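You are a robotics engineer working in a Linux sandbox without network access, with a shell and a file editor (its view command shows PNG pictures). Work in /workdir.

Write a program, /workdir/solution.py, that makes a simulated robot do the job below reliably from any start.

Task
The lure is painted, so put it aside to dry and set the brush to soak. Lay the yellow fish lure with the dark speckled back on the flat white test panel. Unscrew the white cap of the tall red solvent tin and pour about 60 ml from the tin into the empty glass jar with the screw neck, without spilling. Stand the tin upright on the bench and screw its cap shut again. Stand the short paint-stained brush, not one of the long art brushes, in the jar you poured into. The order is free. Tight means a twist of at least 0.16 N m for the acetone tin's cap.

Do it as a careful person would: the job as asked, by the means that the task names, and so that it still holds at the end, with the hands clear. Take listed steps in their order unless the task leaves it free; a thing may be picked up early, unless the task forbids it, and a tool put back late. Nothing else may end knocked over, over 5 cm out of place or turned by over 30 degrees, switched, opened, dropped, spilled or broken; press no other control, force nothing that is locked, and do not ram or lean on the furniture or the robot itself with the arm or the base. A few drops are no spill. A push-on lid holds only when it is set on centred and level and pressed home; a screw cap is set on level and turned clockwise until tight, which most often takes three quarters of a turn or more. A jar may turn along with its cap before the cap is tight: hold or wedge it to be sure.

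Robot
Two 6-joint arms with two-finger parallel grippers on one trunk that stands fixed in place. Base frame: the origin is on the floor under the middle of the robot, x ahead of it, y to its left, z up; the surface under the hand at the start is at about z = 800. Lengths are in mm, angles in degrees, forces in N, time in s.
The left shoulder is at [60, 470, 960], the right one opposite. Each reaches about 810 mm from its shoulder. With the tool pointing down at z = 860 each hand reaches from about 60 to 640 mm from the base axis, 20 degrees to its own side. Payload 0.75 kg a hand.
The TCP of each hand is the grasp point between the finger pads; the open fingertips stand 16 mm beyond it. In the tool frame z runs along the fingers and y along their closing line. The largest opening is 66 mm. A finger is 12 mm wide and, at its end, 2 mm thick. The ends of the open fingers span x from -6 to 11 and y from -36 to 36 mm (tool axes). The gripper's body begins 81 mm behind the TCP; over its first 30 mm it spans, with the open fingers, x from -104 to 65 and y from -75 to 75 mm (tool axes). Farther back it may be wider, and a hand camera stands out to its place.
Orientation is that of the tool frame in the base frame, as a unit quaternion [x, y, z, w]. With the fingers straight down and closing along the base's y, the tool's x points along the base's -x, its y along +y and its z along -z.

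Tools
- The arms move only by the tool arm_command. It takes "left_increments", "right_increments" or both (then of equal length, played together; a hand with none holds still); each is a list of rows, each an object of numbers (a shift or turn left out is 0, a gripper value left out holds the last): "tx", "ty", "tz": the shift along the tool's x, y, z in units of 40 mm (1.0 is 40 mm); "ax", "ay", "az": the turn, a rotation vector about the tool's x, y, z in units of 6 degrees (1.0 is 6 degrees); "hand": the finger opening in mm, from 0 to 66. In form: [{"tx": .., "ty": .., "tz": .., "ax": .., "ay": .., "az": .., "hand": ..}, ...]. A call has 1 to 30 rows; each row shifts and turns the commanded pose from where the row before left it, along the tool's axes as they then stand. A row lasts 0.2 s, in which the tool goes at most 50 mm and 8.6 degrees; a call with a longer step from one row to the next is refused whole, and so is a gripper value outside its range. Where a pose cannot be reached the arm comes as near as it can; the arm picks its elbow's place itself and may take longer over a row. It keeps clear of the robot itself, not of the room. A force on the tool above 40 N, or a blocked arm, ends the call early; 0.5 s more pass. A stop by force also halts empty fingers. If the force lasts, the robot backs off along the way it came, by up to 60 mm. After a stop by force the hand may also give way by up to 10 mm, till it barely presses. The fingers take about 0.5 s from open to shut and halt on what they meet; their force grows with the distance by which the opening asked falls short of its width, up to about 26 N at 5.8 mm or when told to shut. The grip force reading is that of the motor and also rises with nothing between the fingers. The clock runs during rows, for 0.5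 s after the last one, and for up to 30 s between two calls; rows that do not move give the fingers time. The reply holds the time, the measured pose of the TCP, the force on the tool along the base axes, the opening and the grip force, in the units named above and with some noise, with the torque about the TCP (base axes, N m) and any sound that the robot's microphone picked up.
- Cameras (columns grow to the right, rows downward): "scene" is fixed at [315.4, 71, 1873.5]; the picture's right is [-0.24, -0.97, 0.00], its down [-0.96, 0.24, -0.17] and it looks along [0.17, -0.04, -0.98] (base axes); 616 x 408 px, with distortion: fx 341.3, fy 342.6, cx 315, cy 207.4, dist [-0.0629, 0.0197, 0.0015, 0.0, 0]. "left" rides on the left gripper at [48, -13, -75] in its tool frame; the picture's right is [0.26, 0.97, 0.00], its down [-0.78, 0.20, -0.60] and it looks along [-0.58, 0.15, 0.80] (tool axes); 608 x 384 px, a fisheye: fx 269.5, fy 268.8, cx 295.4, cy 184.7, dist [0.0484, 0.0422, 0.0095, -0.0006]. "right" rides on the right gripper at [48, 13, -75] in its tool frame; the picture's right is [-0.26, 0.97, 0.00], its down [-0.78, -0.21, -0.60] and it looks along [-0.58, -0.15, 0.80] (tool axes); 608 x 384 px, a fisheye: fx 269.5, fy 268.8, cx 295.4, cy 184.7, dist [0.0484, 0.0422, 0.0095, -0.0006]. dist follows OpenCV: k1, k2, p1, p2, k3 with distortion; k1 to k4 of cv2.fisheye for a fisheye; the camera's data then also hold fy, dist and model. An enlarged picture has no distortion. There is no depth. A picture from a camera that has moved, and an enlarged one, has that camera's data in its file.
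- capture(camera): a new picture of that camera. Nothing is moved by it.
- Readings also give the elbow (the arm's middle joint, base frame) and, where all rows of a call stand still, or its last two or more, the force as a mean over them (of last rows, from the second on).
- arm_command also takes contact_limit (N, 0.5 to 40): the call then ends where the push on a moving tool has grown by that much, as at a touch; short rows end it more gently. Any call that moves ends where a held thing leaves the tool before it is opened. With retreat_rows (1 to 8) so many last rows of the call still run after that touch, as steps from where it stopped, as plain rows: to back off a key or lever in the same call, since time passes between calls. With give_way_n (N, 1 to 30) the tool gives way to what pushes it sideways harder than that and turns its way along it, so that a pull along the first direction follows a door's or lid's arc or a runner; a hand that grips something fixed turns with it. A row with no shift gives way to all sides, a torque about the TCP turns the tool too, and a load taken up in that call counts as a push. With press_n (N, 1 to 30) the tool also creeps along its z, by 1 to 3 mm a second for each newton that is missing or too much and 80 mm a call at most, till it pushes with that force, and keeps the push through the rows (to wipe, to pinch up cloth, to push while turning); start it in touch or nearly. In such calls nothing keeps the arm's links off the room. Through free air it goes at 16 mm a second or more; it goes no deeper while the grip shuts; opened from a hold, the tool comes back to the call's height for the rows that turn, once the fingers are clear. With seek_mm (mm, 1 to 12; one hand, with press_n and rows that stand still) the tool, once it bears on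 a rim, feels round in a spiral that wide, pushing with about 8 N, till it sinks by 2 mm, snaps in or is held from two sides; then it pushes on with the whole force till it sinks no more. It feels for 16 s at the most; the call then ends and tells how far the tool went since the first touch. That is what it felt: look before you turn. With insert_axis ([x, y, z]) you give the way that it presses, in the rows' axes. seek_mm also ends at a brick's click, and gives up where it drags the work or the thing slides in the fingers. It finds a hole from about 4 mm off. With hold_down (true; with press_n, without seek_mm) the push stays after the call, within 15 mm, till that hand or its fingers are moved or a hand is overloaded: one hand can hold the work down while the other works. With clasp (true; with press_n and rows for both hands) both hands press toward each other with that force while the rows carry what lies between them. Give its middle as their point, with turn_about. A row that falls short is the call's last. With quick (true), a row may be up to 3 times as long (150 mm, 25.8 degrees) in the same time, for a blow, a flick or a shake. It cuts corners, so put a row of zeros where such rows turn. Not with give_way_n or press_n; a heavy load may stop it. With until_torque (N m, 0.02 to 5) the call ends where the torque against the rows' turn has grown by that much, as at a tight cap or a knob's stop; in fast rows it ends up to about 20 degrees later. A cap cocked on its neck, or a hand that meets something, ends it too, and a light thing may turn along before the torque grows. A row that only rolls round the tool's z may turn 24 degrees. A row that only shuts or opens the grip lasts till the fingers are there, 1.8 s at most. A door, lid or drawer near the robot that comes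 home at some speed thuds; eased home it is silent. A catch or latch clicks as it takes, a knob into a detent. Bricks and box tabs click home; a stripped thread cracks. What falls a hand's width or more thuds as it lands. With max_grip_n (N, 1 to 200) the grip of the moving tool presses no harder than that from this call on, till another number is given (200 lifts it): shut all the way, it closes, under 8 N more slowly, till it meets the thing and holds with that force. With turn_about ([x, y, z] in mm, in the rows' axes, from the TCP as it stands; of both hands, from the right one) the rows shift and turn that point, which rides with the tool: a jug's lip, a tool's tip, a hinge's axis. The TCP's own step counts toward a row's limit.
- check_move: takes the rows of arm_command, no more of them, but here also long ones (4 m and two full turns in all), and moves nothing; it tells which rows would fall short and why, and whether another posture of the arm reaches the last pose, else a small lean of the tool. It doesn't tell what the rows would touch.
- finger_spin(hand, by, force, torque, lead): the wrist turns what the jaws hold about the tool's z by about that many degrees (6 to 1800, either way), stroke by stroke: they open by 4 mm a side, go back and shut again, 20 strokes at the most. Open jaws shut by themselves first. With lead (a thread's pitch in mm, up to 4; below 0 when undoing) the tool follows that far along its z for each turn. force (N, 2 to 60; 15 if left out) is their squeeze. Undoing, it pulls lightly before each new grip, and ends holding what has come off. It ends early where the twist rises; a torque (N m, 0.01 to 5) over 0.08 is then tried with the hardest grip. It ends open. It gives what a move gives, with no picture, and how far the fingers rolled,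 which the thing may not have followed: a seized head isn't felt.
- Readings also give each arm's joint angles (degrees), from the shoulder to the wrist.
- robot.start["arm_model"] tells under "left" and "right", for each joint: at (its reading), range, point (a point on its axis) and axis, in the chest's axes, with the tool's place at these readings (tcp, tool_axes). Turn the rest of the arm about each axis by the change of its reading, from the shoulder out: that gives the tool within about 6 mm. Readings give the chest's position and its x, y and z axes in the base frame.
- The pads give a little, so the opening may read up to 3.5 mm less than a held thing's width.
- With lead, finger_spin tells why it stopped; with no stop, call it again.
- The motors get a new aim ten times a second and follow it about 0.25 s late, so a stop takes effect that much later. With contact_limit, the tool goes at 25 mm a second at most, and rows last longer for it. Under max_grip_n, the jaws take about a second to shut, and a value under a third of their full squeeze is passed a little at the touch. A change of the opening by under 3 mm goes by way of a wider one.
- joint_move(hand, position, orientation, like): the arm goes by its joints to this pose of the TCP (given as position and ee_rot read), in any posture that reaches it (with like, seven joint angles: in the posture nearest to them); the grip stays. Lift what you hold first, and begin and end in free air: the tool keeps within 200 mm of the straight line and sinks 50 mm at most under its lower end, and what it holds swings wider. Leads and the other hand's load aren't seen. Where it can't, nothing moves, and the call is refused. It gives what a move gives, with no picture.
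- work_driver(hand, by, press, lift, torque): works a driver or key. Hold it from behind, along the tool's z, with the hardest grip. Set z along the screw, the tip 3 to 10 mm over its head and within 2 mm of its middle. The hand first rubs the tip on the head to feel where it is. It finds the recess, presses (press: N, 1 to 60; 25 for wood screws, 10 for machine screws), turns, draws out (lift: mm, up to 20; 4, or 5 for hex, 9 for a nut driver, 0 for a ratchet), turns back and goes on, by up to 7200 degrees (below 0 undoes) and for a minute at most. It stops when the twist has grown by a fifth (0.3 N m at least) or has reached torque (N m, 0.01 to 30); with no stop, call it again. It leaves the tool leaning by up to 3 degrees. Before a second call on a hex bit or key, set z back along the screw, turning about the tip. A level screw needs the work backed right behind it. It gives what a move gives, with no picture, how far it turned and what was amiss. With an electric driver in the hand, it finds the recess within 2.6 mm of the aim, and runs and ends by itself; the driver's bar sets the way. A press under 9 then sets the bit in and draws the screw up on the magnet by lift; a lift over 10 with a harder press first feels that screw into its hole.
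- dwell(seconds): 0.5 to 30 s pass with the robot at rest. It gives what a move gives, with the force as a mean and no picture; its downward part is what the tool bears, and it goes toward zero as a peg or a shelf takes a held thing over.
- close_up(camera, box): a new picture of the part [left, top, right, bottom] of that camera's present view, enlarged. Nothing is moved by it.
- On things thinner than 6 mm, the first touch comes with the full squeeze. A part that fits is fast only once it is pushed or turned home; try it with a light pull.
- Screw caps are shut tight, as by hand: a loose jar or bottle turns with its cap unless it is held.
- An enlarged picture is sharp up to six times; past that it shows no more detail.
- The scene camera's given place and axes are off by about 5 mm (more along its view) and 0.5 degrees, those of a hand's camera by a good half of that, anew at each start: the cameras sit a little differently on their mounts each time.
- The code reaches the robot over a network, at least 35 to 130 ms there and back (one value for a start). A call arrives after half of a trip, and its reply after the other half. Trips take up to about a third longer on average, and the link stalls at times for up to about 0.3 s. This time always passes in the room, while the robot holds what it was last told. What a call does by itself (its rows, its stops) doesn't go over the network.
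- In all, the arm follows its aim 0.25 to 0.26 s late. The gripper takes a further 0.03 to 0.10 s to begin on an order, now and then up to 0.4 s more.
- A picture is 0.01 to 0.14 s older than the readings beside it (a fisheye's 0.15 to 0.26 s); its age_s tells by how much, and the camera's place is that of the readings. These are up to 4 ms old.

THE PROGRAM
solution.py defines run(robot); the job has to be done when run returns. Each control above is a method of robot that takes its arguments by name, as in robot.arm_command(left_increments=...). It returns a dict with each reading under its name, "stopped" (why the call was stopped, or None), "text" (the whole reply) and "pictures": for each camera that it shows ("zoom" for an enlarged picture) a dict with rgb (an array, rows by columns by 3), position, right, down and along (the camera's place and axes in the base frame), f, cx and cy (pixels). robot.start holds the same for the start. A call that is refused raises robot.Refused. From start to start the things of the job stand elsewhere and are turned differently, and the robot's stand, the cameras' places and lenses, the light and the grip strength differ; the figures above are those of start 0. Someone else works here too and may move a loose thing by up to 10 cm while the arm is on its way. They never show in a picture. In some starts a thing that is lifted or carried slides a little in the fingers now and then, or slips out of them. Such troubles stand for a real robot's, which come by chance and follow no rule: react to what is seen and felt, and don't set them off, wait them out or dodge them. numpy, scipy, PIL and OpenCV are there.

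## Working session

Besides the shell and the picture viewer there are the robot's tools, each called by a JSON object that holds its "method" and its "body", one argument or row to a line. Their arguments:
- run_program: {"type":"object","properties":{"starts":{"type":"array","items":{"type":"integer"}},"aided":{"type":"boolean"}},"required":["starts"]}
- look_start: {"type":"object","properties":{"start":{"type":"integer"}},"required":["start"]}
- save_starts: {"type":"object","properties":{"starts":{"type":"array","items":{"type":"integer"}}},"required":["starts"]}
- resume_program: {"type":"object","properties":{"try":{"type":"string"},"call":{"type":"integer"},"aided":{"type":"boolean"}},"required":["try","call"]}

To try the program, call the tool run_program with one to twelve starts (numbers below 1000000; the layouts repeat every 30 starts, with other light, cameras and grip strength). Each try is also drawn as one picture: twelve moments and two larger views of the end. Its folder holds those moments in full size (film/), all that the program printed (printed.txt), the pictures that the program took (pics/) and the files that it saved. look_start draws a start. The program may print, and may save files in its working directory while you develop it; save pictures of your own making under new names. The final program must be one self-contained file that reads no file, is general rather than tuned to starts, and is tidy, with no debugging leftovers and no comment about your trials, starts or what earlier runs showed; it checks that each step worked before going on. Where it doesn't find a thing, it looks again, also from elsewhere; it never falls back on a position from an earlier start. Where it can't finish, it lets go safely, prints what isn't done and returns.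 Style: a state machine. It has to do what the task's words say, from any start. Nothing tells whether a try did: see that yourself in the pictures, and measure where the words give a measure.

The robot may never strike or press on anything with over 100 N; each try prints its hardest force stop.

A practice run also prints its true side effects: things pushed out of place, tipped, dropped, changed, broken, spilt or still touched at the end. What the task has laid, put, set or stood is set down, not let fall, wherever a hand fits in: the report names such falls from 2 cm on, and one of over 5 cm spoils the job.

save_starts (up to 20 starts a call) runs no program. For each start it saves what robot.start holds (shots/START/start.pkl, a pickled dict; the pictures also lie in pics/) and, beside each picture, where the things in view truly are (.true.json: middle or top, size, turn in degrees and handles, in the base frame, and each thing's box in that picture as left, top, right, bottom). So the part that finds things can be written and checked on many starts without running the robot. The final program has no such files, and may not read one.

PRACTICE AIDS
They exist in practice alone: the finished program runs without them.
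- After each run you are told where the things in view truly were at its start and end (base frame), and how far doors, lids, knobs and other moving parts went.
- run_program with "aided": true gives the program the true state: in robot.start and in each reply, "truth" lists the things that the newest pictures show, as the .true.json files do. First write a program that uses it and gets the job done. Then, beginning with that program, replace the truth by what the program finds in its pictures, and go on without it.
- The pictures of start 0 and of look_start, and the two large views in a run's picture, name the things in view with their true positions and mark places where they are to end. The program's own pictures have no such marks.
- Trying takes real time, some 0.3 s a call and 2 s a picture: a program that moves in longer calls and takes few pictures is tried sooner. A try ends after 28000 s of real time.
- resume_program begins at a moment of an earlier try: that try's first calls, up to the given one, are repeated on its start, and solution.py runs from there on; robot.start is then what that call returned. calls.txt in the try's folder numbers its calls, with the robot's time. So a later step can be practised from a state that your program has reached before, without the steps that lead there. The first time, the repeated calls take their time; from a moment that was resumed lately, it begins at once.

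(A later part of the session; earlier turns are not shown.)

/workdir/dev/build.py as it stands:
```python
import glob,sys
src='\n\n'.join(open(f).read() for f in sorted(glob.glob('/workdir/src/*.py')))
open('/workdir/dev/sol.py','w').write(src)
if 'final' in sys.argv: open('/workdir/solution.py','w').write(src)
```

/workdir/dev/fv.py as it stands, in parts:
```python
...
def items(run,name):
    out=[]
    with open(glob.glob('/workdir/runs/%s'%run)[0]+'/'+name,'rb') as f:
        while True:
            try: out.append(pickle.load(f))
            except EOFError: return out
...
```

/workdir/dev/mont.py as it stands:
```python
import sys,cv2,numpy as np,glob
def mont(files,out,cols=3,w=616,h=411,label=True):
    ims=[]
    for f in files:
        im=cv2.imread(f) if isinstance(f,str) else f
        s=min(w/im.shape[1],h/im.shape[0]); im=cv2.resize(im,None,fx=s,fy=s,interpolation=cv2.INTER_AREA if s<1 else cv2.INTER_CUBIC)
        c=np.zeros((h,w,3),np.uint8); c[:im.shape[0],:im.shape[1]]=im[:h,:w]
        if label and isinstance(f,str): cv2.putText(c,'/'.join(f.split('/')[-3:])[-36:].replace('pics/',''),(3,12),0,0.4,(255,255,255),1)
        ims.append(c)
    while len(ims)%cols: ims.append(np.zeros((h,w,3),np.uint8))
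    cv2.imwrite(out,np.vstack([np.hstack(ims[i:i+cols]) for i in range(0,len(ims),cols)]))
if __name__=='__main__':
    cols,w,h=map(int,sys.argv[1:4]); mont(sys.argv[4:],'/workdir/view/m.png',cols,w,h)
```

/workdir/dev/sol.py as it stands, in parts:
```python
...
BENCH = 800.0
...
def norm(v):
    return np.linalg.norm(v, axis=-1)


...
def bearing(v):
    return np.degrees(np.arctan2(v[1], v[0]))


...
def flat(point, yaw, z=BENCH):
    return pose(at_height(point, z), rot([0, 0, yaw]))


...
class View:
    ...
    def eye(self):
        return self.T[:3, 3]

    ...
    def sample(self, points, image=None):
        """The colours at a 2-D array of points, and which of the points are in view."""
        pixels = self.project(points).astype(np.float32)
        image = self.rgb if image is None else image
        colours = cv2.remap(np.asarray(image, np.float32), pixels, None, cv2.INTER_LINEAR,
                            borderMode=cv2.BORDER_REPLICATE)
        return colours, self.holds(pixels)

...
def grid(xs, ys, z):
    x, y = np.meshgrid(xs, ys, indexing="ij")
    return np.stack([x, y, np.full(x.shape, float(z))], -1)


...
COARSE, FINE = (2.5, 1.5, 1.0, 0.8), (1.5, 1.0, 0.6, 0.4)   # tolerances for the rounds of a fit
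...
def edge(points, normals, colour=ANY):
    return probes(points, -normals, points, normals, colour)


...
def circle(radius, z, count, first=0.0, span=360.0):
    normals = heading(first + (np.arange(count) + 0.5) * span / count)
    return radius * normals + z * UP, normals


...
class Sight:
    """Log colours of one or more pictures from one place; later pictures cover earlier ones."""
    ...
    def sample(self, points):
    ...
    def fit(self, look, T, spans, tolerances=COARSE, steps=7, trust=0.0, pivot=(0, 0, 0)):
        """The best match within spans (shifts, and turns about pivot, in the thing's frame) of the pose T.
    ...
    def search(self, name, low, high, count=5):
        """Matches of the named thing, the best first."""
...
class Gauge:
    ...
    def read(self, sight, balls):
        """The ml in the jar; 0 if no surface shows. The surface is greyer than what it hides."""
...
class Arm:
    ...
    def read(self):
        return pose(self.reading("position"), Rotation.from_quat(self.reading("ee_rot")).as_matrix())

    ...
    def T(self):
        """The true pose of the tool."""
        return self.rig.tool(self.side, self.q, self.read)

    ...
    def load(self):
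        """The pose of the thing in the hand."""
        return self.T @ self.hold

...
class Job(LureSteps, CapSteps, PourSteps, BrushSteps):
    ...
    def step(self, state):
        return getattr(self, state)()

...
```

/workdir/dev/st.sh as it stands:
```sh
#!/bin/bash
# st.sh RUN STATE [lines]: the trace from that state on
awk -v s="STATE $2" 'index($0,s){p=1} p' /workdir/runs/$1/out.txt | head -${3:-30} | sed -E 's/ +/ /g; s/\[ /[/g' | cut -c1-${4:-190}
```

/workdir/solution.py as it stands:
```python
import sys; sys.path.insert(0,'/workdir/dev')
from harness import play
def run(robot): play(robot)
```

```bash
cd /workdir && cat dev/t20.py; cat dev/sm.py; cat dev/fv.py; ls runs | tail -40
```

```text
import sys,glob,pickle; sys.path.insert(0,'/workdir/dev')
from fv import *
D=[]
for d in sorted(glob.glob('/workdir/runs/032_start*')+glob.glob('/workdir/runs/026_start*')):
    run=d.split('/')[-1]; V={v['n']:v for v in items(run,'views.pkl')}
    D.append((run,[(f,V[f['n']]['truth']) for f in items(run,'fits.pkl') if f['who'].endswith('cap_top')]))
pickle.dump(D,open('runs/captops.pkl','wb'))
"""sm.py NNN [starts]: a short summary of each try of a batch"""
import sys,glob,re,numpy as np
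for d in sorted(glob.glob('/workdir/runs/%s_start*'%sys.argv[1]),key=lambda s:int(s.split('start')[-1])):
    k=d.split('start')[-1]
    if sys.argv[2:] and k not in sys.argv[2:]: continue
    s=open(d+'/out.txt').read(); T={}; ev=[]; E={}
    for l in s.split('\n'):
        for m in re.finditer(r' (lure|panel|tin|cap|jar|brush)\[([-\d,]+)\](e\[([-\d,]+)\])?',l):
            n=m[1]; v=np.array(m[2].split(','),int)
            if n in T and not m[3] and n!='cap' and np.linalg.norm(v[:3]-T[n][:3])>(12 if n!='jar' else 1.5): ev.append('%s MOVED %s %s'%(l.split()[0],n,(v-T[n]).tolist()))
            if m[3]:
                e=np.array(m[4].split(','),int)
                if n in E and 'leave_brush' not in l and np.linalg.norm(e-E[n])>6: ev.append('%s SLID %s %s t%d'%(l.split()[0],n,(e-E[n]).tolist(),v[4]))
                E[n]=e
            else: E.pop(n,None)
            T[n]=v
        if l.startswith(('TROUBLE','CRASH','REFUSED')): ev.append(l[:105])
        if 'force on the tool' in l and not l.startswith('TROUBLE'): ev.append('%s FORCE %s %s'%(l.split()[0],l.split()[2],re.search(r'at (\d+) N',l)[1]))
    g=[(round(float(a)),round(float(b))) for a,b in re.findall(r'GAUGE \[([-\d.]+), [-\d.]+\] tilt ([\d.]+)',s) if float(a)>0]
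    end=re.search(r'END (.*)',s)
    print(k,'done',len(re.findall("'",end[1]))//2 if end else 'running','ml',' '.join('%d@%d'%x for x in g[-7:]),'| lure',(T['lure'][:3]-T['panel'][:3]).tolist(),'cap',(T['cap'][:3]-T['tin'][:3]).tolist(),'tilt',T['tin'][4],'brush',(T['brush'][:3]-T['jar'][:3]).tolist(),T['brush'][4])
    for x in ev[:14]: print('    ',x)
"""fv.py RUN n1 n2 ... : draws the fits made at those call numbers (RUN may be repeated) -> view/m.png ; vN: plain view N"""
import sys,glob,pickle; sys.path.insert(0,'/workdir/dev')
from sol import *
from mont import mont
def items(run,name):
    out=[]
    with open(glob.glob('/workdir/runs/%s'%run)[0]+'/'+name,'rb') as f:
        while True:
            try: out.append(pickle.load(f))
            except EOFError: return out
def draw(view,look,T,T0=None,size=500,tol=0.8,label='',pad=25):
    P=apply(T,look[:,0]); px=view.project(P); sc=Sight(view).scores(look,T[None],tol)[0]
    H,W=view.rgb.shape[:2]; ok=view.holds(px)
    lo=np.clip(px[ok].min(0)-pad,0,[W,H]).astype(int); hi=np.clip(px[ok].max(0)+pad,0,[W,H]).astype(int)
    s=size/(hi-lo).max(); im=cv2.resize(view.rgb[lo[1]:hi[1],lo[0]:hi[0],::-1].astype(np.uint8),None,fx=s,fy=s,interpolation=cv2.INTER_CUBIC)
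    if T0 is not None:
        for p in view.project(apply(T0,look[:,0])): cv2.circle(im,tuple(((p-lo+.5)*s).astype(int).tolist()),1,(255,128,0),-1)
    for p,c in zip(px,sc): cv2.circle(im,tuple(((p-lo+.5)*s).astype(int).tolist()),2,(0,255,0) if c>.5 else (0,220,220) if c>.15 else (0,0,255),-1)
    cv2.putText(im,label,(3,12),0,0.45,(255,0,255),1)
    return im
if __name__=='__main__':
    ims=[]
    for a in sys.argv[1:]:
        if '_' in a: run=a; F=V=None; continue
        if a[0]=='v':
            V=V or items(run,'views.pkl')
            for v in V:
                if v['n']==int(a[1:]): im=v['view'].rgb[...,::-1].astype(np.uint8).copy(); cv2.putText(im,run+' '+a,(3,14),0,0.5,(255,0,255),1); ims.append(im)
        else:
            F=F or items(run,'fits.pkl')
            ims+=[draw(f['view'],f['look'],f['m'].T,f['T'],label='%s %d'%(run,f['n'])) for f in F if f['n']==int(a)]
    c=min(3,len(ims)) if len(ims)<10 else 4
    mont(ims,'/workdir/view/m.png',c,*((500,400) if c<4 else (400,300)))
021_start7
021_start8
021_start9
022_start9
023_start9
024_start4
025_start13
026_start13
026_start14
026_start15
026_start16
026_start18
026_start19
026_start20
026_start21
026_start22
026_start23
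026_start24
026_start25
027_start15
028_start15
029_start14
030_start14
031_start52
032_start26
032_start27
032_start28
032_start29
032_start43
032_start44
032_start45
032_start47
032_start48
032_start5
032_start50
032_start54
captops.pkl
cups.pkl
jars021.pkl
side021.pkl
```

```bash
cd /workdir && for d in runs/032_start* runs/026_start*; do echo -n "${d#runs/} "; grep GAUGE $d/out.txt | sed -E 's/.*\[([-0-9.]+), 0\] tilt ([0-9.]+)/\1@\2/' | grep -v '^0.0@' | tr '\n' ' '; echo; done; ls runs/032_start28; cat runs/032_start28/printed.txt
```

```text
032_start26 18.0@87.1 33.5@88.3 43.4@89.4 51.5@89.9 48.3@90.0 63.1@91.1 64.2@87.0 
032_start27 14.5@85.5 19.7@87.1 34.9@88.3 47.2@89.4 56.8@89.7 55.7@85.4 63.1@89.8 66.3@85.9 
032_start28 25.0@87.1 32.8@87.5 46.2@89.0 56.4@89.5 52.5@85.5 67.3@90.3 74.4@86.1 
032_start29 18.7@87.3 31.0@88.4 46.5@89.7 55.0@90.1 56.4@90.3 69.5@90.6 65.6@86.4 
032_start43 26.4@86.8 39.1@87.7 46.2@88.1 51.8@88.8 59.2@89.1 56.1@84.9 
032_start44 13.8@86.9 34.6@88.5 35.3@88.5 50.4@90.4 59.6@90.4 62.1@86.6 
032_start45 12.0@85.4 28.6@86.8 43.7@88.1 49.7@88.3 53.2@88.7 57.8@88.9 59.2@85.1 
032_start47 25.4@86.8 30.7@87.4 44.4@89.0 53.6@89.4 59.2@89.4 57.8@85.3 
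032_start48 18.3@87.0 32.1@88.4 52.5@89.6 48.3@85.3 57.8@90.4 66.3@86.0 
032_start5 23.6@86.8 38.8@88.0 49.7@88.1 48.7@88.8 62.8@89.3 64.9@85.8 
032_start50 20.4@86.9 35.6@88.6 45.5@89.2 49.7@89.4 61.3@90.1 58.2@85.7 
032_start54 17.6@87.2 31.7@88.7 45.8@89.6 49.4@90.1 58.5@90.5 59.9@86.3 
026_start13 26.1@87.1 31.4@87.7 43.7@89.3 51.8@89.7 55.4@89.7 58.9@90.0 61.0@86.2 
026_start14 6.7@85.2 24.0@86.8 36.3@88.1 48.7@89.0 59.6@89.7 57.8@85.2 
026_start15 24.3@86.8 31.4@87.8 44.1@89.3 51.5@89.7 57.8@89.7 57.1@85.7 
026_start16 22.9@86.8 34.6@88.1 49.0@89.4 56.1@89.4 62.1@89.9 63.8@85.7 
026_start18 20.4@86.9 31.0@88.6 50.4@89.8 47.9@85.6 58.5@90.7 65.9@86.7 
026_start19 25.4@86.6 35.6@87.3 46.2@88.6 54.3@88.7 66.6@89.4 58.5@85.5 
026_start20 23.6@87.1 32.8@88.3 46.2@89.4 56.1@89.9 56.4@85.8 
026_start21 22.2@86.8 31.7@88.1 44.4@89.8 53.2@89.8 59.9@90.0 56.8@86.1 
026_start22 18.7@87.0 35.6@88.6 44.1@89.4 50.8@89.4 57.1@90.2 56.1@85.9 
026_start23 18.3@87.1 38.8@88.3 48.3@88.7 50.8@89.2 60.6@89.7 58.2@85.4 
026_start24 20.4@87.3 33.5@88.4 43.7@89.6 51.5@89.9 59.2@90.4 58.5@86.1 
026_start25 17.6@87.0 34.6@88.4 45.1@89.2 54.3@89.5 61.3@89.7 58.2@85.3 
big.pkl
calls.txt
film
film.png
fits.pkl
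log.pkl
out.txt
pics
pour.pkl
printed.txt
s037_find_lure.pkl
s039_pick_lure.pkl
s048_lay_lure.pkl
s055_find_lure.pkl
s058_take_tin.pkl
s076_uncap.pkl
s101_pour.pkl
s149_stand_tin.pkl
s163_seat_cap.pkl
s182_tighten.pkl
s206_uncap.pkl
s230_seat_cap.pkl
s251_tighten.pkl
s274_uncap.pkl
s300_seat_cap.pkl
s318_tighten.pkl
s340_leave_tin.pkl
s349_pick_brush.pkl
s367_pick_brush.pkl
s367_soak_brush.pkl
s385_soak_brush.pkl
s389_leave_brush.pkl
s393_let_go.pkl
solution.py
views.pkl
The cap has jammed before it was down.
The cap has jammed before it was down.
The jar holds about 74 ml.
```

```bash
cd /workdir && cat > dev/t21.py <<'E'
import sys,glob,re,numpy as np
for p in sys.argv[1:]:
  for d in sorted(glob.glob('/workdir/runs/%s_start*'%p)):
    L=[l for l in open(d+'/out.txt').read().split('\n') if re.search(r' lp\[',l) or ' l p[' in l]
    out=[]
    P=lambda l:(float(re.search(r'p\[\s*\S+\s+\S+\s+([\d.]+)',l)[1]),int(re.search(r'q\[(.*?)\]',l)[1].split()[-1]))
    for a,b in zip(L,L[1:]):
        if 'tighten/roll' in b:
            (z0,q0),(z1,q1)=P(a),P(b); out.append('%d:%.1f%s'%(q0-q1,z0-z1,'T'+re.search(r'M(\S+?)/',b)[1] if 'torque' in b else ''))
    print(d[14:],*out)
E
python3 dev/t21.py 032 026; dev/st.sh 032_start28 tighten 30 250 | head -40
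```

```text
032_start26 177:3.8 155:1.8 177:1.9 116:1.2T0.04 2:0.0T-0.18
032_start27 177:1.9 154:1.7 120:1.2T0.01 0:0.0T0.10
032_start28 177:1.8 155:1.9 120:1.2T-0.03 2:0.1T-0.09 177:2.2 155:2.0 120:1.6T-0.13 1:0.0T-0.09 177:2.0 154:1.9 120:1.1T-0.04 1:-0.1T0.04
032_start29 178:1.7 154:1.8 120:1.6T0.01 1:0.0T0.06
032_start43 177:1.7 155:1.9 123:1.7T-0.35 1:0.1T-0.06
032_start44 177:2.2 155:1.6 120:1.1T-0.30 1:-0.1T0.02
032_start45 178:1.8 153:2.0 122:1.5T-0.36 2:0.3T-0.12
032_start47 177:1.7 155:1.8 120:1.3T-0.02 1:-0.1T-0.32
032_start48 178:1.9 154:1.7 121:1.2T0.00 1:-0.1T0.02
032_start5 178:2.4 154:1.9 115:1.2T-0.30 4:0.0T0.03
032_start50 177:2.0 155:1.7 120:1.3T-0.17 2:-0.3T-0.27
032_start54 178:5.0 154:1.4 177:2.1 44:0.5T-0.06 0:-0.1T0.01
026_start13 178:2.1 154:0.9 178:1.9 154:1.7 90:1.0T0.02 0:0.0T0.00
026_start14 176:3.1 156:4.8
026_start15 177:2.8 155:2.3 118:1.7T-0.12 1:0.1T-0.09
026_start16 178:2.3 153:2.0 120:1.4T-0.01 1:0.0T-0.01
026_start18 14:-0.3T-0.07 39:0.4 177:1.1 155:0.6 178:1.8 154:2.2 134:1.5T-0.21 1:-0.1T-0.01
026_start19 177:2.0 155:1.9 118:1.3T-0.02 1:0.0T0.04
026_start20 178:2.2 153:1.8 121:1.1T-0.15 1:-0.1T-0.01
026_start21 178:2.0 154:1.6 120:1.1T-0.01 0:-0.1T-0.03
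026_start22 177:2.0 154:1.7 120:1.4T-0.10 1:0.0T0.01
026_start23 177:0.3 155:0.8 178:2.2 154:1.4 120:1.0T0.00 1:0.1T0.02
026_start24 135:-0.4T-0.11 39:1.6 177:2.3 155:2.4 118:1.4T-0.27 1:-0.1T-0.15
026_start25 177:1.8 154:1.8 120:1.0T-0.08 0:0.0T0.06
STATE tighten call 182 t 280.5 cpu 21
 183 287 tighten/roll l p[342.9 102.1 976.6] e1.7 q[51 22 76 1 82 -11] w29.4 F10/9 M0.02/0.03 tin[346,105,886,-6,0]e[6,0,0] cap[346,105,969,115,0]e[4,2,0] 
 184 293 tighten/roll l p[342.6 102.9 974.7] e1.0 q[51 22 76 1 82 -166] w29.4 F8/8 M0.07/-0.02 tin[347,104,886,-6,0]e[6,-1,1] cap[347,104,967,-39,0]e[3,1,0] 
 185 294 release/ease l p[342.7 102.9 974.7] e0.7 q[51 22 76 1 82 -166] w29.4 F10/6 M0.01/0.03 
 186 295 grip_cap/release/grip l p[343.8 102.1 974.6] e1.0 q[51 22 76 1 82 -166] w50.6 F8/3 M-0.02/-0.05 tin[347,105,886,-6,0]e[6,0,0] cap[347,105,967,-39,0]e[2,3,0] 
 187 296 grip_cap/move l p[344. 102.8 980.9] e1.8 q[51 21 76 1 83 -166] w50.6 F8/-8 M0.01/-0.03 
 188 300 tighten/grip_cap/roll l p[344.3 103.2 985.2] e2.8 q[51 21 75 1 83 165] w50.6 F5/-5 M0.04/0.01 
 189 300 tighten/grip_cap l p[344.4 103.1 985.5] e3.1 q[51 21 75 1 83 165] w50.6 F5/-4 M-0.05/-0.01 
 190 look tighten/grip_cap/cap_top left marks 66
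 fit tighten/grip_cap/cap_top 0.77 0.96 [343.5 103.1 975.7] d [-0.3 1. -0.9 0. 0. 0. ]
 191 302 settle/nudge l p[344.2 103.1 974.9] e0.5 q[51 22 76 1 82 166] w50.6 F7/7 M-0.05/-0.01 
 192 303 grip_cap/clasp/grip l p[343.3 102.7 974.3] e1.0 q[51 22 76 1 82 166] w29.4 F8/2 M-0.05/-0.01 
 193 304 grip_cap/ease l p[343.5 102.5 974.2] e0.6 q[51 22 77 1 82 166] w29.4 F11/10 M0.08/-0.06 
 194 309 tighten/roll l p[343.2 102.4 973. ] e2.1 q[51 22 77 2 81 46] w29.4 F9/-5 M-0.03/-0.08 tin[347,105,886,-7,0]e[6,0,0] cap[347,105,966,-159,0]e[3,3,1] row 22 (left hand): the torque grew by the amount asked
 195 310 grip_cap/release/ease/jump l p[343.2 102.3 973. ] e0.8 q[51 22 77 2 81 46] w29.4 F15/6 M-0.01/0.05 
 196 311 grip_cap/release/grip l p[343.5 102.1 972.8] e0.6 q[51 22 77 2 81 46] w49.6 F9/2 M0.02/-0.01 
 197 312 grip_cap/move l p[343.7 102.2 979.3] e1.5 q[51 21 76 2 82 46] w49.6 F9/-8 M-0.01/0.00 
 198 312 tighten/grip_cap/roll l p[343.8 102.1 979.8] e1.0 q[51 21 76 2 82 46] w49.6 F7/-7 M-0.01/0.01 tin[347,104,886,-7,0]e[6,-1,0] 
 199 313 tighten/grip_cap l p[343.8 102. 980.5] e0.4 q[51 21 76 2 82 46] w49.6 F7/-7 M0.00/0.00 
 200 look tighten/grip_cap/cap_top left marks 163
 fit tighten/grip_cap/cap_top 0.80 0.98 [341.5 102.6 980.3] d [-2. 0.5 5.4 0. 0. 0. ]
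 201 315 settle/nudge l p[341.6 102.4 981.3] e1.1 q[51 21 76 2 83 46] w49.6 F7/-5 M-0.04/-0.02 
 202 316 settle/nudge l p[340.4 102.1 981.4] e1.5 q[52 21 76 1 83 47] w49.6 F19/2 M-0.03/0.02 cap[347,104,966,-159,0] 
 203 317 settle/nudge l p[340. 103.2 979.2] e1.1 q[52 22 76 1 84 47] w49.6 F5/4 M0.04/0.00 
 204 318 grip_cap/clasp/grip l p[340.1 103.1 979.1] e1.1 q[52 22 76 1 83 47] w29.8 F4/3 M0.04/-0.05 tin[347,105,886,-7,0]e[6,0,0] cap[347,105,966,-159,0] 
 205 319 grip_cap/ease l p[339.9 103.1 979.1] e0.6 q[52 22 76 1 84 47] w29.8 F9/2 M0.00/-0.11 
 206 320 tighten/roll l p[339.8 102.5 979. ] e0.4 q[52 22 76 2 84 45] w29.8 F6/-2 M-0.09/0.02 tin[346,104,886,-8,0]e[6,-1,0] cap[346,104,966,-160,0]e[5,2,-5] row 3 (left hand): the torque grew by the amount asked
STATE uncap call 206 t 320.4 cpu 22
 207 321 grip_cap/release/ease/jump l p[339.7 102.6 979. ] e0.6 q[52 22 76 2 84 45] w29.8 F8/3 M0.00/0.11 
 208 322 grip_cap/release/grip l p[339.9 102.4 979. ] e0.4 q[52 22 76 2 84 45] w49.9 F8/2 M-0.02/-0.01 
```

```bash
cd /workdir && python3 dev/build.py && cat > dev/t22.py <<'E'
import sys,pickle; sys.path.insert(0,'/workdir/dev')
from sol import *
np.set_printoptions(precision=1,suppress=True,linewidth=220)
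D=pickle.load(open('runs/captops.pkl','rb'))
def run(name,fn):
    allE=[];lo=[]
    for run,L in D:
        E=[]
        for f,tr in L:
            m=fn(f); E.append(m.T[:3,3]-np.array(tr['cap'][:3])-[0,0,9.5]); lo.append(m.part)
        E=np.array(E); E-=np.median(E,0); allE+=[(norm(e),run,f['n'],e) for e,(f,tr) in zip(E,L)]
    allE.sort(key=lambda a:-a[0]); e=np.array([a[3] for a in allE])
    print(name,len(e),'sd',e.std(0).round(2).tolist(),'minpart %.2f'%min(lo)); print('   ',[(a[1][9:],a[2],a[3].round(1).tolist()) for a in allE[:6]])
top=edge(*circle(15.1,0,60))
def toward(f): return flat(f['T'][:3,3],bearing(f['view'].eye-f['T'][:3,3]),f['T'][2,3])
def W(f): return 14 if f['view'].eye[2]-f['T'][2,3]>105 else 7
run('now',lambda f:f['m'])
both=np.vstack([edge(*circle(15.1, 0, 48)), edge(*circle(15.5, -19, 16, -50, 100))])
both2=np.vstack([edge(*circle(15.1, 0, 48)), edge(*circle(15.5, -19, 24, -60, 120))])
run('both',lambda f:Sight(f['view']).fit(both,toward(f),[W(f),W(f),7,0,0,0],FINE,13))
run('both2',lambda f:Sight(f['view']).fit(both2,toward(f),[W(f),W(f),7,0,0,0],FINE,13))
run('both2 t',lambda f:Sight(f['view']).fit(both2,toward(f),[W(f),W(f),7,0,0,0],FINE,13,trust=0.08))
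run('top t',lambda f:Sight(f['view']).fit(top,toward(f),[W(f),W(f),7,0,0,0],FINE,13,trust=0.08))
run('both2 t z',lambda f:Sight(f['view']).fit(both2,toward(f),[W(f),W(f),W(f)/2,0,0,0],FINE,13,trust=0.05))
E
python3 dev/t22.py
```

```text
now 135 sd [1.97, 7.93, 17.31] minpart 0.88
    [('14', 162, [12.7, -66.8, 143.0]), ('14', 170, [15.9, -63.7, 141.7]), ('18', 174, [2.7, -2.7, -11.9]), ('29', 78, [3.2, -0.8, 7.7]), ('28', 269, [-3.3, 0.5, 7.6]), ('13', 76, [2.5, -0.3, 4.8])]
both 135 sd [2.13, 8.63, 17.95] minpart 0.85
    [('14', 162, [18.8, -63.9, 157.0]), ('14', 170, [14.5, -77.8, 139.1]), ('28', 269, [-2.9, 0.3, 8.1]), ('18', 174, [0.7, -3.4, 3.1]), ('28', 200, [-1.7, -0.2, 3.6]), ('29', 78, [1.2, -0.2, 3.8])]
both2 135 sd [1.93, 8.54, 17.57] minpart 0.84
    [('14', 162, [16.5, -62.8, 152.4]), ('14', 170, [13.9, -77.5, 137.6]), ('28', 269, [-2.5, 0.1, 8.0]), ('29', 78, [1.3, -0.3, 4.4]), ('20', 80, [1.2, -1.3, 4.0]), ('28', 200, [-1.5, 0.0, 4.1])]
both2 t 135 sd [1.65, 8.08, 17.76] minpart 0.86
    [('14', 162, [15.3, -73.6, 148.4]), ('14', 170, [9.9, -58.8, 145.1]), ('13', 78, [1.6, -1.9, 3.2]), ('29', 78, [1.3, -0.3, 3.5]), ('29', 80, [1.9, -1.3, 2.9]), ('28', 269, [-1.5, 0.2, 3.2])]
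top t 135 sd [2.01, 8.07, 17.69] minpart 0.89
    [('14', 162, [15.8, -68.9, 150.0]), ('14', 170, [15.0, -63.9, 141.7]), ('18', 174, [2.1, -5.1, -9.3]), ('29', 78, [2.0, -0.7, 5.9]), ('28', 269, [-2.3, 0.6, 3.0]), ('5', 198, [-2.0, 0.7, -2.2])]
both2 t z 135 sd [1.89, 8.1, 17.78] minpart 0.84
    [('14', 162, [14.9, -74.0, 149.2]), ('14', 170, [8.6, -58.5, 143.6]), ('18', 186, [10.6, -6.5, -8.7]), ('29', 80, [3.7, -1.2, 4.4]), ('24', 171, [3.5, 0.4, -3.6]), ('18', 174, [-0.9, -1.6, -4.7])]
```

```bash
cd /workdir && sed -i "s/^def run(name,fn):/D=[d for d in D if d[0]!='026_start14']\ndef run(name,fn):/" dev/t22.py && sed -i '/^run(.both.,/,$d' dev/t22.py && cat >> dev/t22.py <<'E'
for tr in (0.06,0.1,0.15,0.22):
    run('both2 %.2f'%tr,lambda f:Sight(f['view']).fit(both2,toward(f),[W(f),W(f),7,0,0,0],FINE,13,trust=tr))
both3=np.vstack([edge(*circle(15.1, 0, 48)), edge(*circle(15.5, -19, 32, -60, 120))])
run('both3',lambda f:Sight(f['view']).fit(both3,toward(f),[W(f),W(f),7,0,0,0],FINE,13,trust=.1))
run('both2 15',lambda f:Sight(f['view']).fit(both2,toward(f),[W(f),W(f),7,0,0,0],FINE,19,trust=.1))
E
python3 dev/t22.py
```

```text
now 130 sd [0.94, 0.72, 2.07] minpart 0.88
    [('18', 174, [2.7, -2.7, -11.9]), ('29', 78, [3.2, -0.8, 7.7]), ('28', 269, [-3.3, 0.5, 7.6]), ('13', 76, [2.5, -0.3, 4.8]), ('28', 80, [2.4, -0.9, 4.7]), ('54', 78, [1.5, -0.8, 4.9])]
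both2 0.06 130 sd [0.56, 0.55, 1.08] minpart 0.86
    [('29', 78, [1.3, -0.3, 4.3]), ('29', 80, [1.9, -1.3, 3.6]), ('28', 269, [-1.5, 0.1, 3.5]), ('28', 82, [2.4, -1.0, 2.4]), ('27', 81, [1.6, -0.6, 2.5]), ('18', 174, [0.6, -2.6, 1.5])]
both2 0.10 130 sd [0.58, 0.54, 1.11] minpart 0.86
    [('13', 78, [1.6, -1.9, 3.1]), ('29', 78, [1.3, -0.3, 3.5]), ('29', 80, [1.9, -1.3, 2.9]), ('18', 174, [-0.4, -1.9, -3.0]), ('28', 269, [-1.5, 0.2, 3.1]), ('28', 82, [2.4, -0.9, 2.0])]
both2 0.15 130 sd [0.65, 0.55, 1.22] minpart 0.86
    [('29', 80, [3.9, -1.5, 5.1]), ('18', 174, [-0.8, -1.7, -4.2]), ('13', 78, [1.6, -2.2, 3.3]), ('29', 78, [1.5, -0.3, 3.9]), ('28', 82, [2.4, -0.9, 2.2]), ('18', 164, [-0.5, 0.7, -2.9])]
both2 0.22 130 sd [1.05, 0.79, 1.53] minpart 0.86
    [('18', 186, [9.5, -6.2, -8.7]), ('29', 80, [3.9, -1.5, 5.3]), ('24', 171, [-0.8, 0.8, -5.0]), ('18', 174, [-1.0, -1.7, -4.6]), ('13', 78, [1.6, -2.1, 3.5]), ('29', 78, [1.4, -0.3, 4.0])]
both3 130 sd [0.69, 0.54, 1.2] minpart 0.86
    [('29', 80, [3.8, -1.5, 5.6]), ('24', 171, [3.4, 0.2, -2.8]), ('29', 78, [1.2, -0.3, 4.1]), ('13', 78, [1.7, -2.0, 3.2]), ('18', 174, [-0.4, -2.0, -2.9]), ('28', 82, [2.4, -0.9, 2.2])]
both2 15 130 sd [0.64, 0.57, 1.22] minpart 0.86
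    [('29', 80, [3.2, -1.5, 4.6]), ('13', 78, [1.6, -1.9, 3.9]), ('29', 78, [1.5, -0.3, 4.4]), ('18', 174, [-0.5, -2.0, -3.1]), ('28', 269, [-1.5, 0.2, 3.2]), ('28', 82, [2.4, -0.9, 2.4])]
```

```bash
cd /workdir && python3 - <<'E'
import sys,glob,re; sys.path.insert(0,'dev')
from fv import *
for d in sorted(glob.glob('runs/032_start*')+glob.glob('runs/026_start*')):
    run=d[5:]
    for n,k,r,i in items(run,'log.pkl'):
        t=r.get('text','')
        if 'reach' in t: print(run,i,n,[l for l in t.split('\n') if 'reach' in l][0][:330], [x for x in r if x not in ('t',) and not x.startswith(('left','right','chest'))])
E
grep -n "pour/go\|park/go" runs/032_start43/out.txt | cut -c1-200 | sed -n 8,24p
```

```text
026_start23 147 arm_command left hand out of reach, approached as far as the arm can: row 15 (row 15: the arm can't take that pose from this posture; short by 23.0 mm and 4.0 degrees) ['stopped', 'text', 'truth']
032_start29 104 arm_command left hand out of reach, approached as far as the arm can: row 29 (row 29: the arm can't take that pose from this posture; short by 4.0 mm and 1.0 degrees) ['stopped', 'text', 'truth']
032_start43 107 arm_command left hand out of reach, approached as far as the arm can: row 10 (row 10: the arm can't take that pose from this posture; short by 8.0 mm and 2.0 degrees) ['stopped', 'text', 'truth']
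032_start43 109 arm_command left hand out of reach, approached as far as the arm can: row 10 (row 10: joint 5 at its end (1 is at the shoulder); short by 9.0 mm and 2.0 degrees) ['stopped', 'text', 'truth']
38:  39 71 park/go r p[ 232.1 -560.  1109. ] e2.2 q[-28 -31 109   2 103  91] w65.9 F12/7 M0.01/0.04 
69:  58 107 park/go l p[ 228.6  560.2 1107.4] e3.0 q[-29 -31 110   1 102  53] w58.2 F15/9 M-0.01/0.01 
123:  103 188 park/go l p[ 231.2  558.5 1109.3] e2.2 q[-28 -31 109   1 102 166] w29.4 F12/6 M0.00/0.00 cap[225,558,1100,-93,1]e[-6,-1,-1] 
126:  106 201 pour/go l p[ 629.2  339.5 1072.4] e503.5 q[ 19  13  91 -49  25 108] w29.4 F18/-2 M0.26/0.14 tin[439,-266,918,-170,1]e[-4,-1,1] cap[633,340,1068,108,62]e[-3,0,-1] 
127:  107 204 pour/go l p[ 595.1   90.9 1012.1] e269.3 q[ 35  28  85 -56   0  78] w29.4 F17/7 M0.07/0.09 tin[439,-266,918,-171,1]e[-4,0,0] cap[599,86,1011,56,68]e[-2,0,2] 
128:REFUSED joint_move pour/go/jump it found no way there; nothing moved
131:  108 211 park/go l p[ 193.3  607.  1103.1] e60.1 q[-18 -39 120 -26  95  87] w29.4 F9/-9 M-0.07/0.08 tin[438,-266,919,-171,1]e[-5,0,0] cap[188,611,1095,-178,27]e[-5,0,-1] 
132:  109 213 park/go l p[  52.5  534.3 1148.4] e183.4 q[-49 -51 112 -16 126  80] w29.4 F10/-10 M0.03/0.06 cap[45,535,1139,-149,15]e[-6,0,-2] 
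133:  110 214 stand_tin/park/go/jump l p[ 228.3  559.5 1109.5] e1.8 q[-28 -31 110   1 102  78] w29.4 F13/-9 M0.03/0.05 cap[224,560,1100,179,0]e[-4,0,-2] 
134:  111 215 park/go l p[ 229.6  558.9 1109.7] e1.2 q[-28 -31 110   1 102  78] w29.4 F14/-9 M0.00/0.08 cap[225,559,1100,179,0]e[-5,0,-2] 
149:  125 243 pour/go l p[ 628.1  341.3 1071.3] e504.5 q[ 19  13  92 -49  25  72] w29.4 F18/-3 M0.30/0.09 tin[438,-267,919,-171,1]e[-5,-2,1] cap[632,341,1068,91,61]e[-3,0,0] 
150:  126 247 pour/go l p[421.3 -90.9 906.6] e5.2 q[ 49  42  80 -81 -26  68] w29.4 F21/4 M0.31/0.10 cap[418,-99,903,4,66]e[-5,-1,0] 
151:  127 248 pour/go/jump l p[422.6 -90.9 906.4] e4.6 q[ 49  42  79 -83 -26  70] w29.4 F13/-0 M-0.22/0.12 cap[419,-99,903,4,65]e[-5,-1,0] 
152:  128 249 pour/go l p[422.8 -91.1 906.9] e4.1 q[ 49  42  79 -83 -26  70] w29.4 F13/0 M-0.16/0.10 cap[419,-100,904,4,65]e[-5,-2,0] 
209:  172 296 park/go l p[ 525.1  532.3 1095.4] e296.9 q[  2  -2  97 -31  52  70] w29.2 F18/4 M-0.14/0.12 tin[439,-265,917,-171,1]e[-5,-2,1] cap[527,536,1090,129,45]e[-3,1,0] 
210:  173 300 park/go l p[ 230.7  560.4 1110.6] e1.1 q[-28 -30 109   1 103  70] w29.2 F14/8 M0.07/0.09 cap[226,561,1101,175,0]e[-5,1,-2] 
271:  227 384 park/go l p[ 229.6  557.6 1110.3] e2.3 q[-28 -31 109   1 103  42] w50.2 F13/9 M0.04/0.09 tin[337,99,886,-128,1]e[-4,-5,0] 
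```

```bash
cd /workdir && cat > dev/t23.py <<'E'
import sys,glob,pickle; sys.path.insert(0,'/workdir/dev')
from sol import *
from mont import mont
ims=[]
for d in sorted(glob.glob('/workdir/runs/032_start*')+glob.glob('/workdir/runs/026_start*')+glob.glob('/workdir/runs/021_start*')):
    try: S,_=pickle.load(open(d+'/big.pkl','rb'))
    except Exception as e: print(d,e); continue
    xs=np.arange(170,350,2.0); ys=np.arange(-450,451,10)
    c,seen=S.sample(grid(xs,ys,BENCH))
    prof=np.median(c,1); step=norm(prof[2:]-prof[:-2]); k=step.argmax()
    print(d[14:],xs[k+1],step[k].round(2),np.sort(step[abs(np.arange(len(step))-k)>4])[-1].round(2))
    if d.endswith(('26','t43','t27','t28')):
        c,_=S.sample(grid(np.arange(800,100,-1.5),np.arange(650,-650,-1.5),BENCH)); ims.append((np.exp(c)-8).clip(0,255).astype(np.uint8)[...,::-1].copy())
mont(ims,'/workdir/view/m.png',2,800,430)
E
python3 dev/t23.py
```

```text
021_start0 230.0 2.08 0.79
021_start1 230.0 1.99 0.81
021_start10 230.0 2.01 0.74
021_start11 280.0 1.95 1.14
021_start12 230.0 1.33 0.38
021_start2 192.0 1.79 0.73
021_start3 184.0 1.35 1.17
021_start4 228.0 1.96 0.83
021_start6 280.0 1.76 1.74
021_start7 224.0 1.36 0.32
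021_start8 224.0 1.75 0.16
021_start9 184.0 1.69 0.53
026_start13 192.0 1.77 1.22
026_start14 226.0 1.34 0.49
026_start15 230.0 1.77 0.26
026_start16 188.0 1.95 1.25
026_start18 190.0 1.19 0.83
026_start19 188.0 1.52 0.59
026_start20 230.0 2.01 0.41
026_start21 186.0 1.84 0.92
026_start22 224.0 1.53 0.13
026_start23 184.0 1.73 0.65
026_start24 182.0 1.97 0.52
026_start25 186.0 1.44 1.24
032_start26 274.0 2.12 1.2
032_start27 224.0 1.77 1.24
032_start28 226.0 1.69 0.93
032_start29 190.0 1.63 1.13
032_start43 192.0 2.0 1.1
032_start44 224.0 1.53 0.23
032_start45 192.0 1.74 0.63
032_start47 186.0 2.26 2.06
032_start48 190.0 1.59 0.9
032_start5 188.0 2.13 0.89
032_start50 230.0 1.94 1.27
032_start54 184.0 2.05 0.63
```

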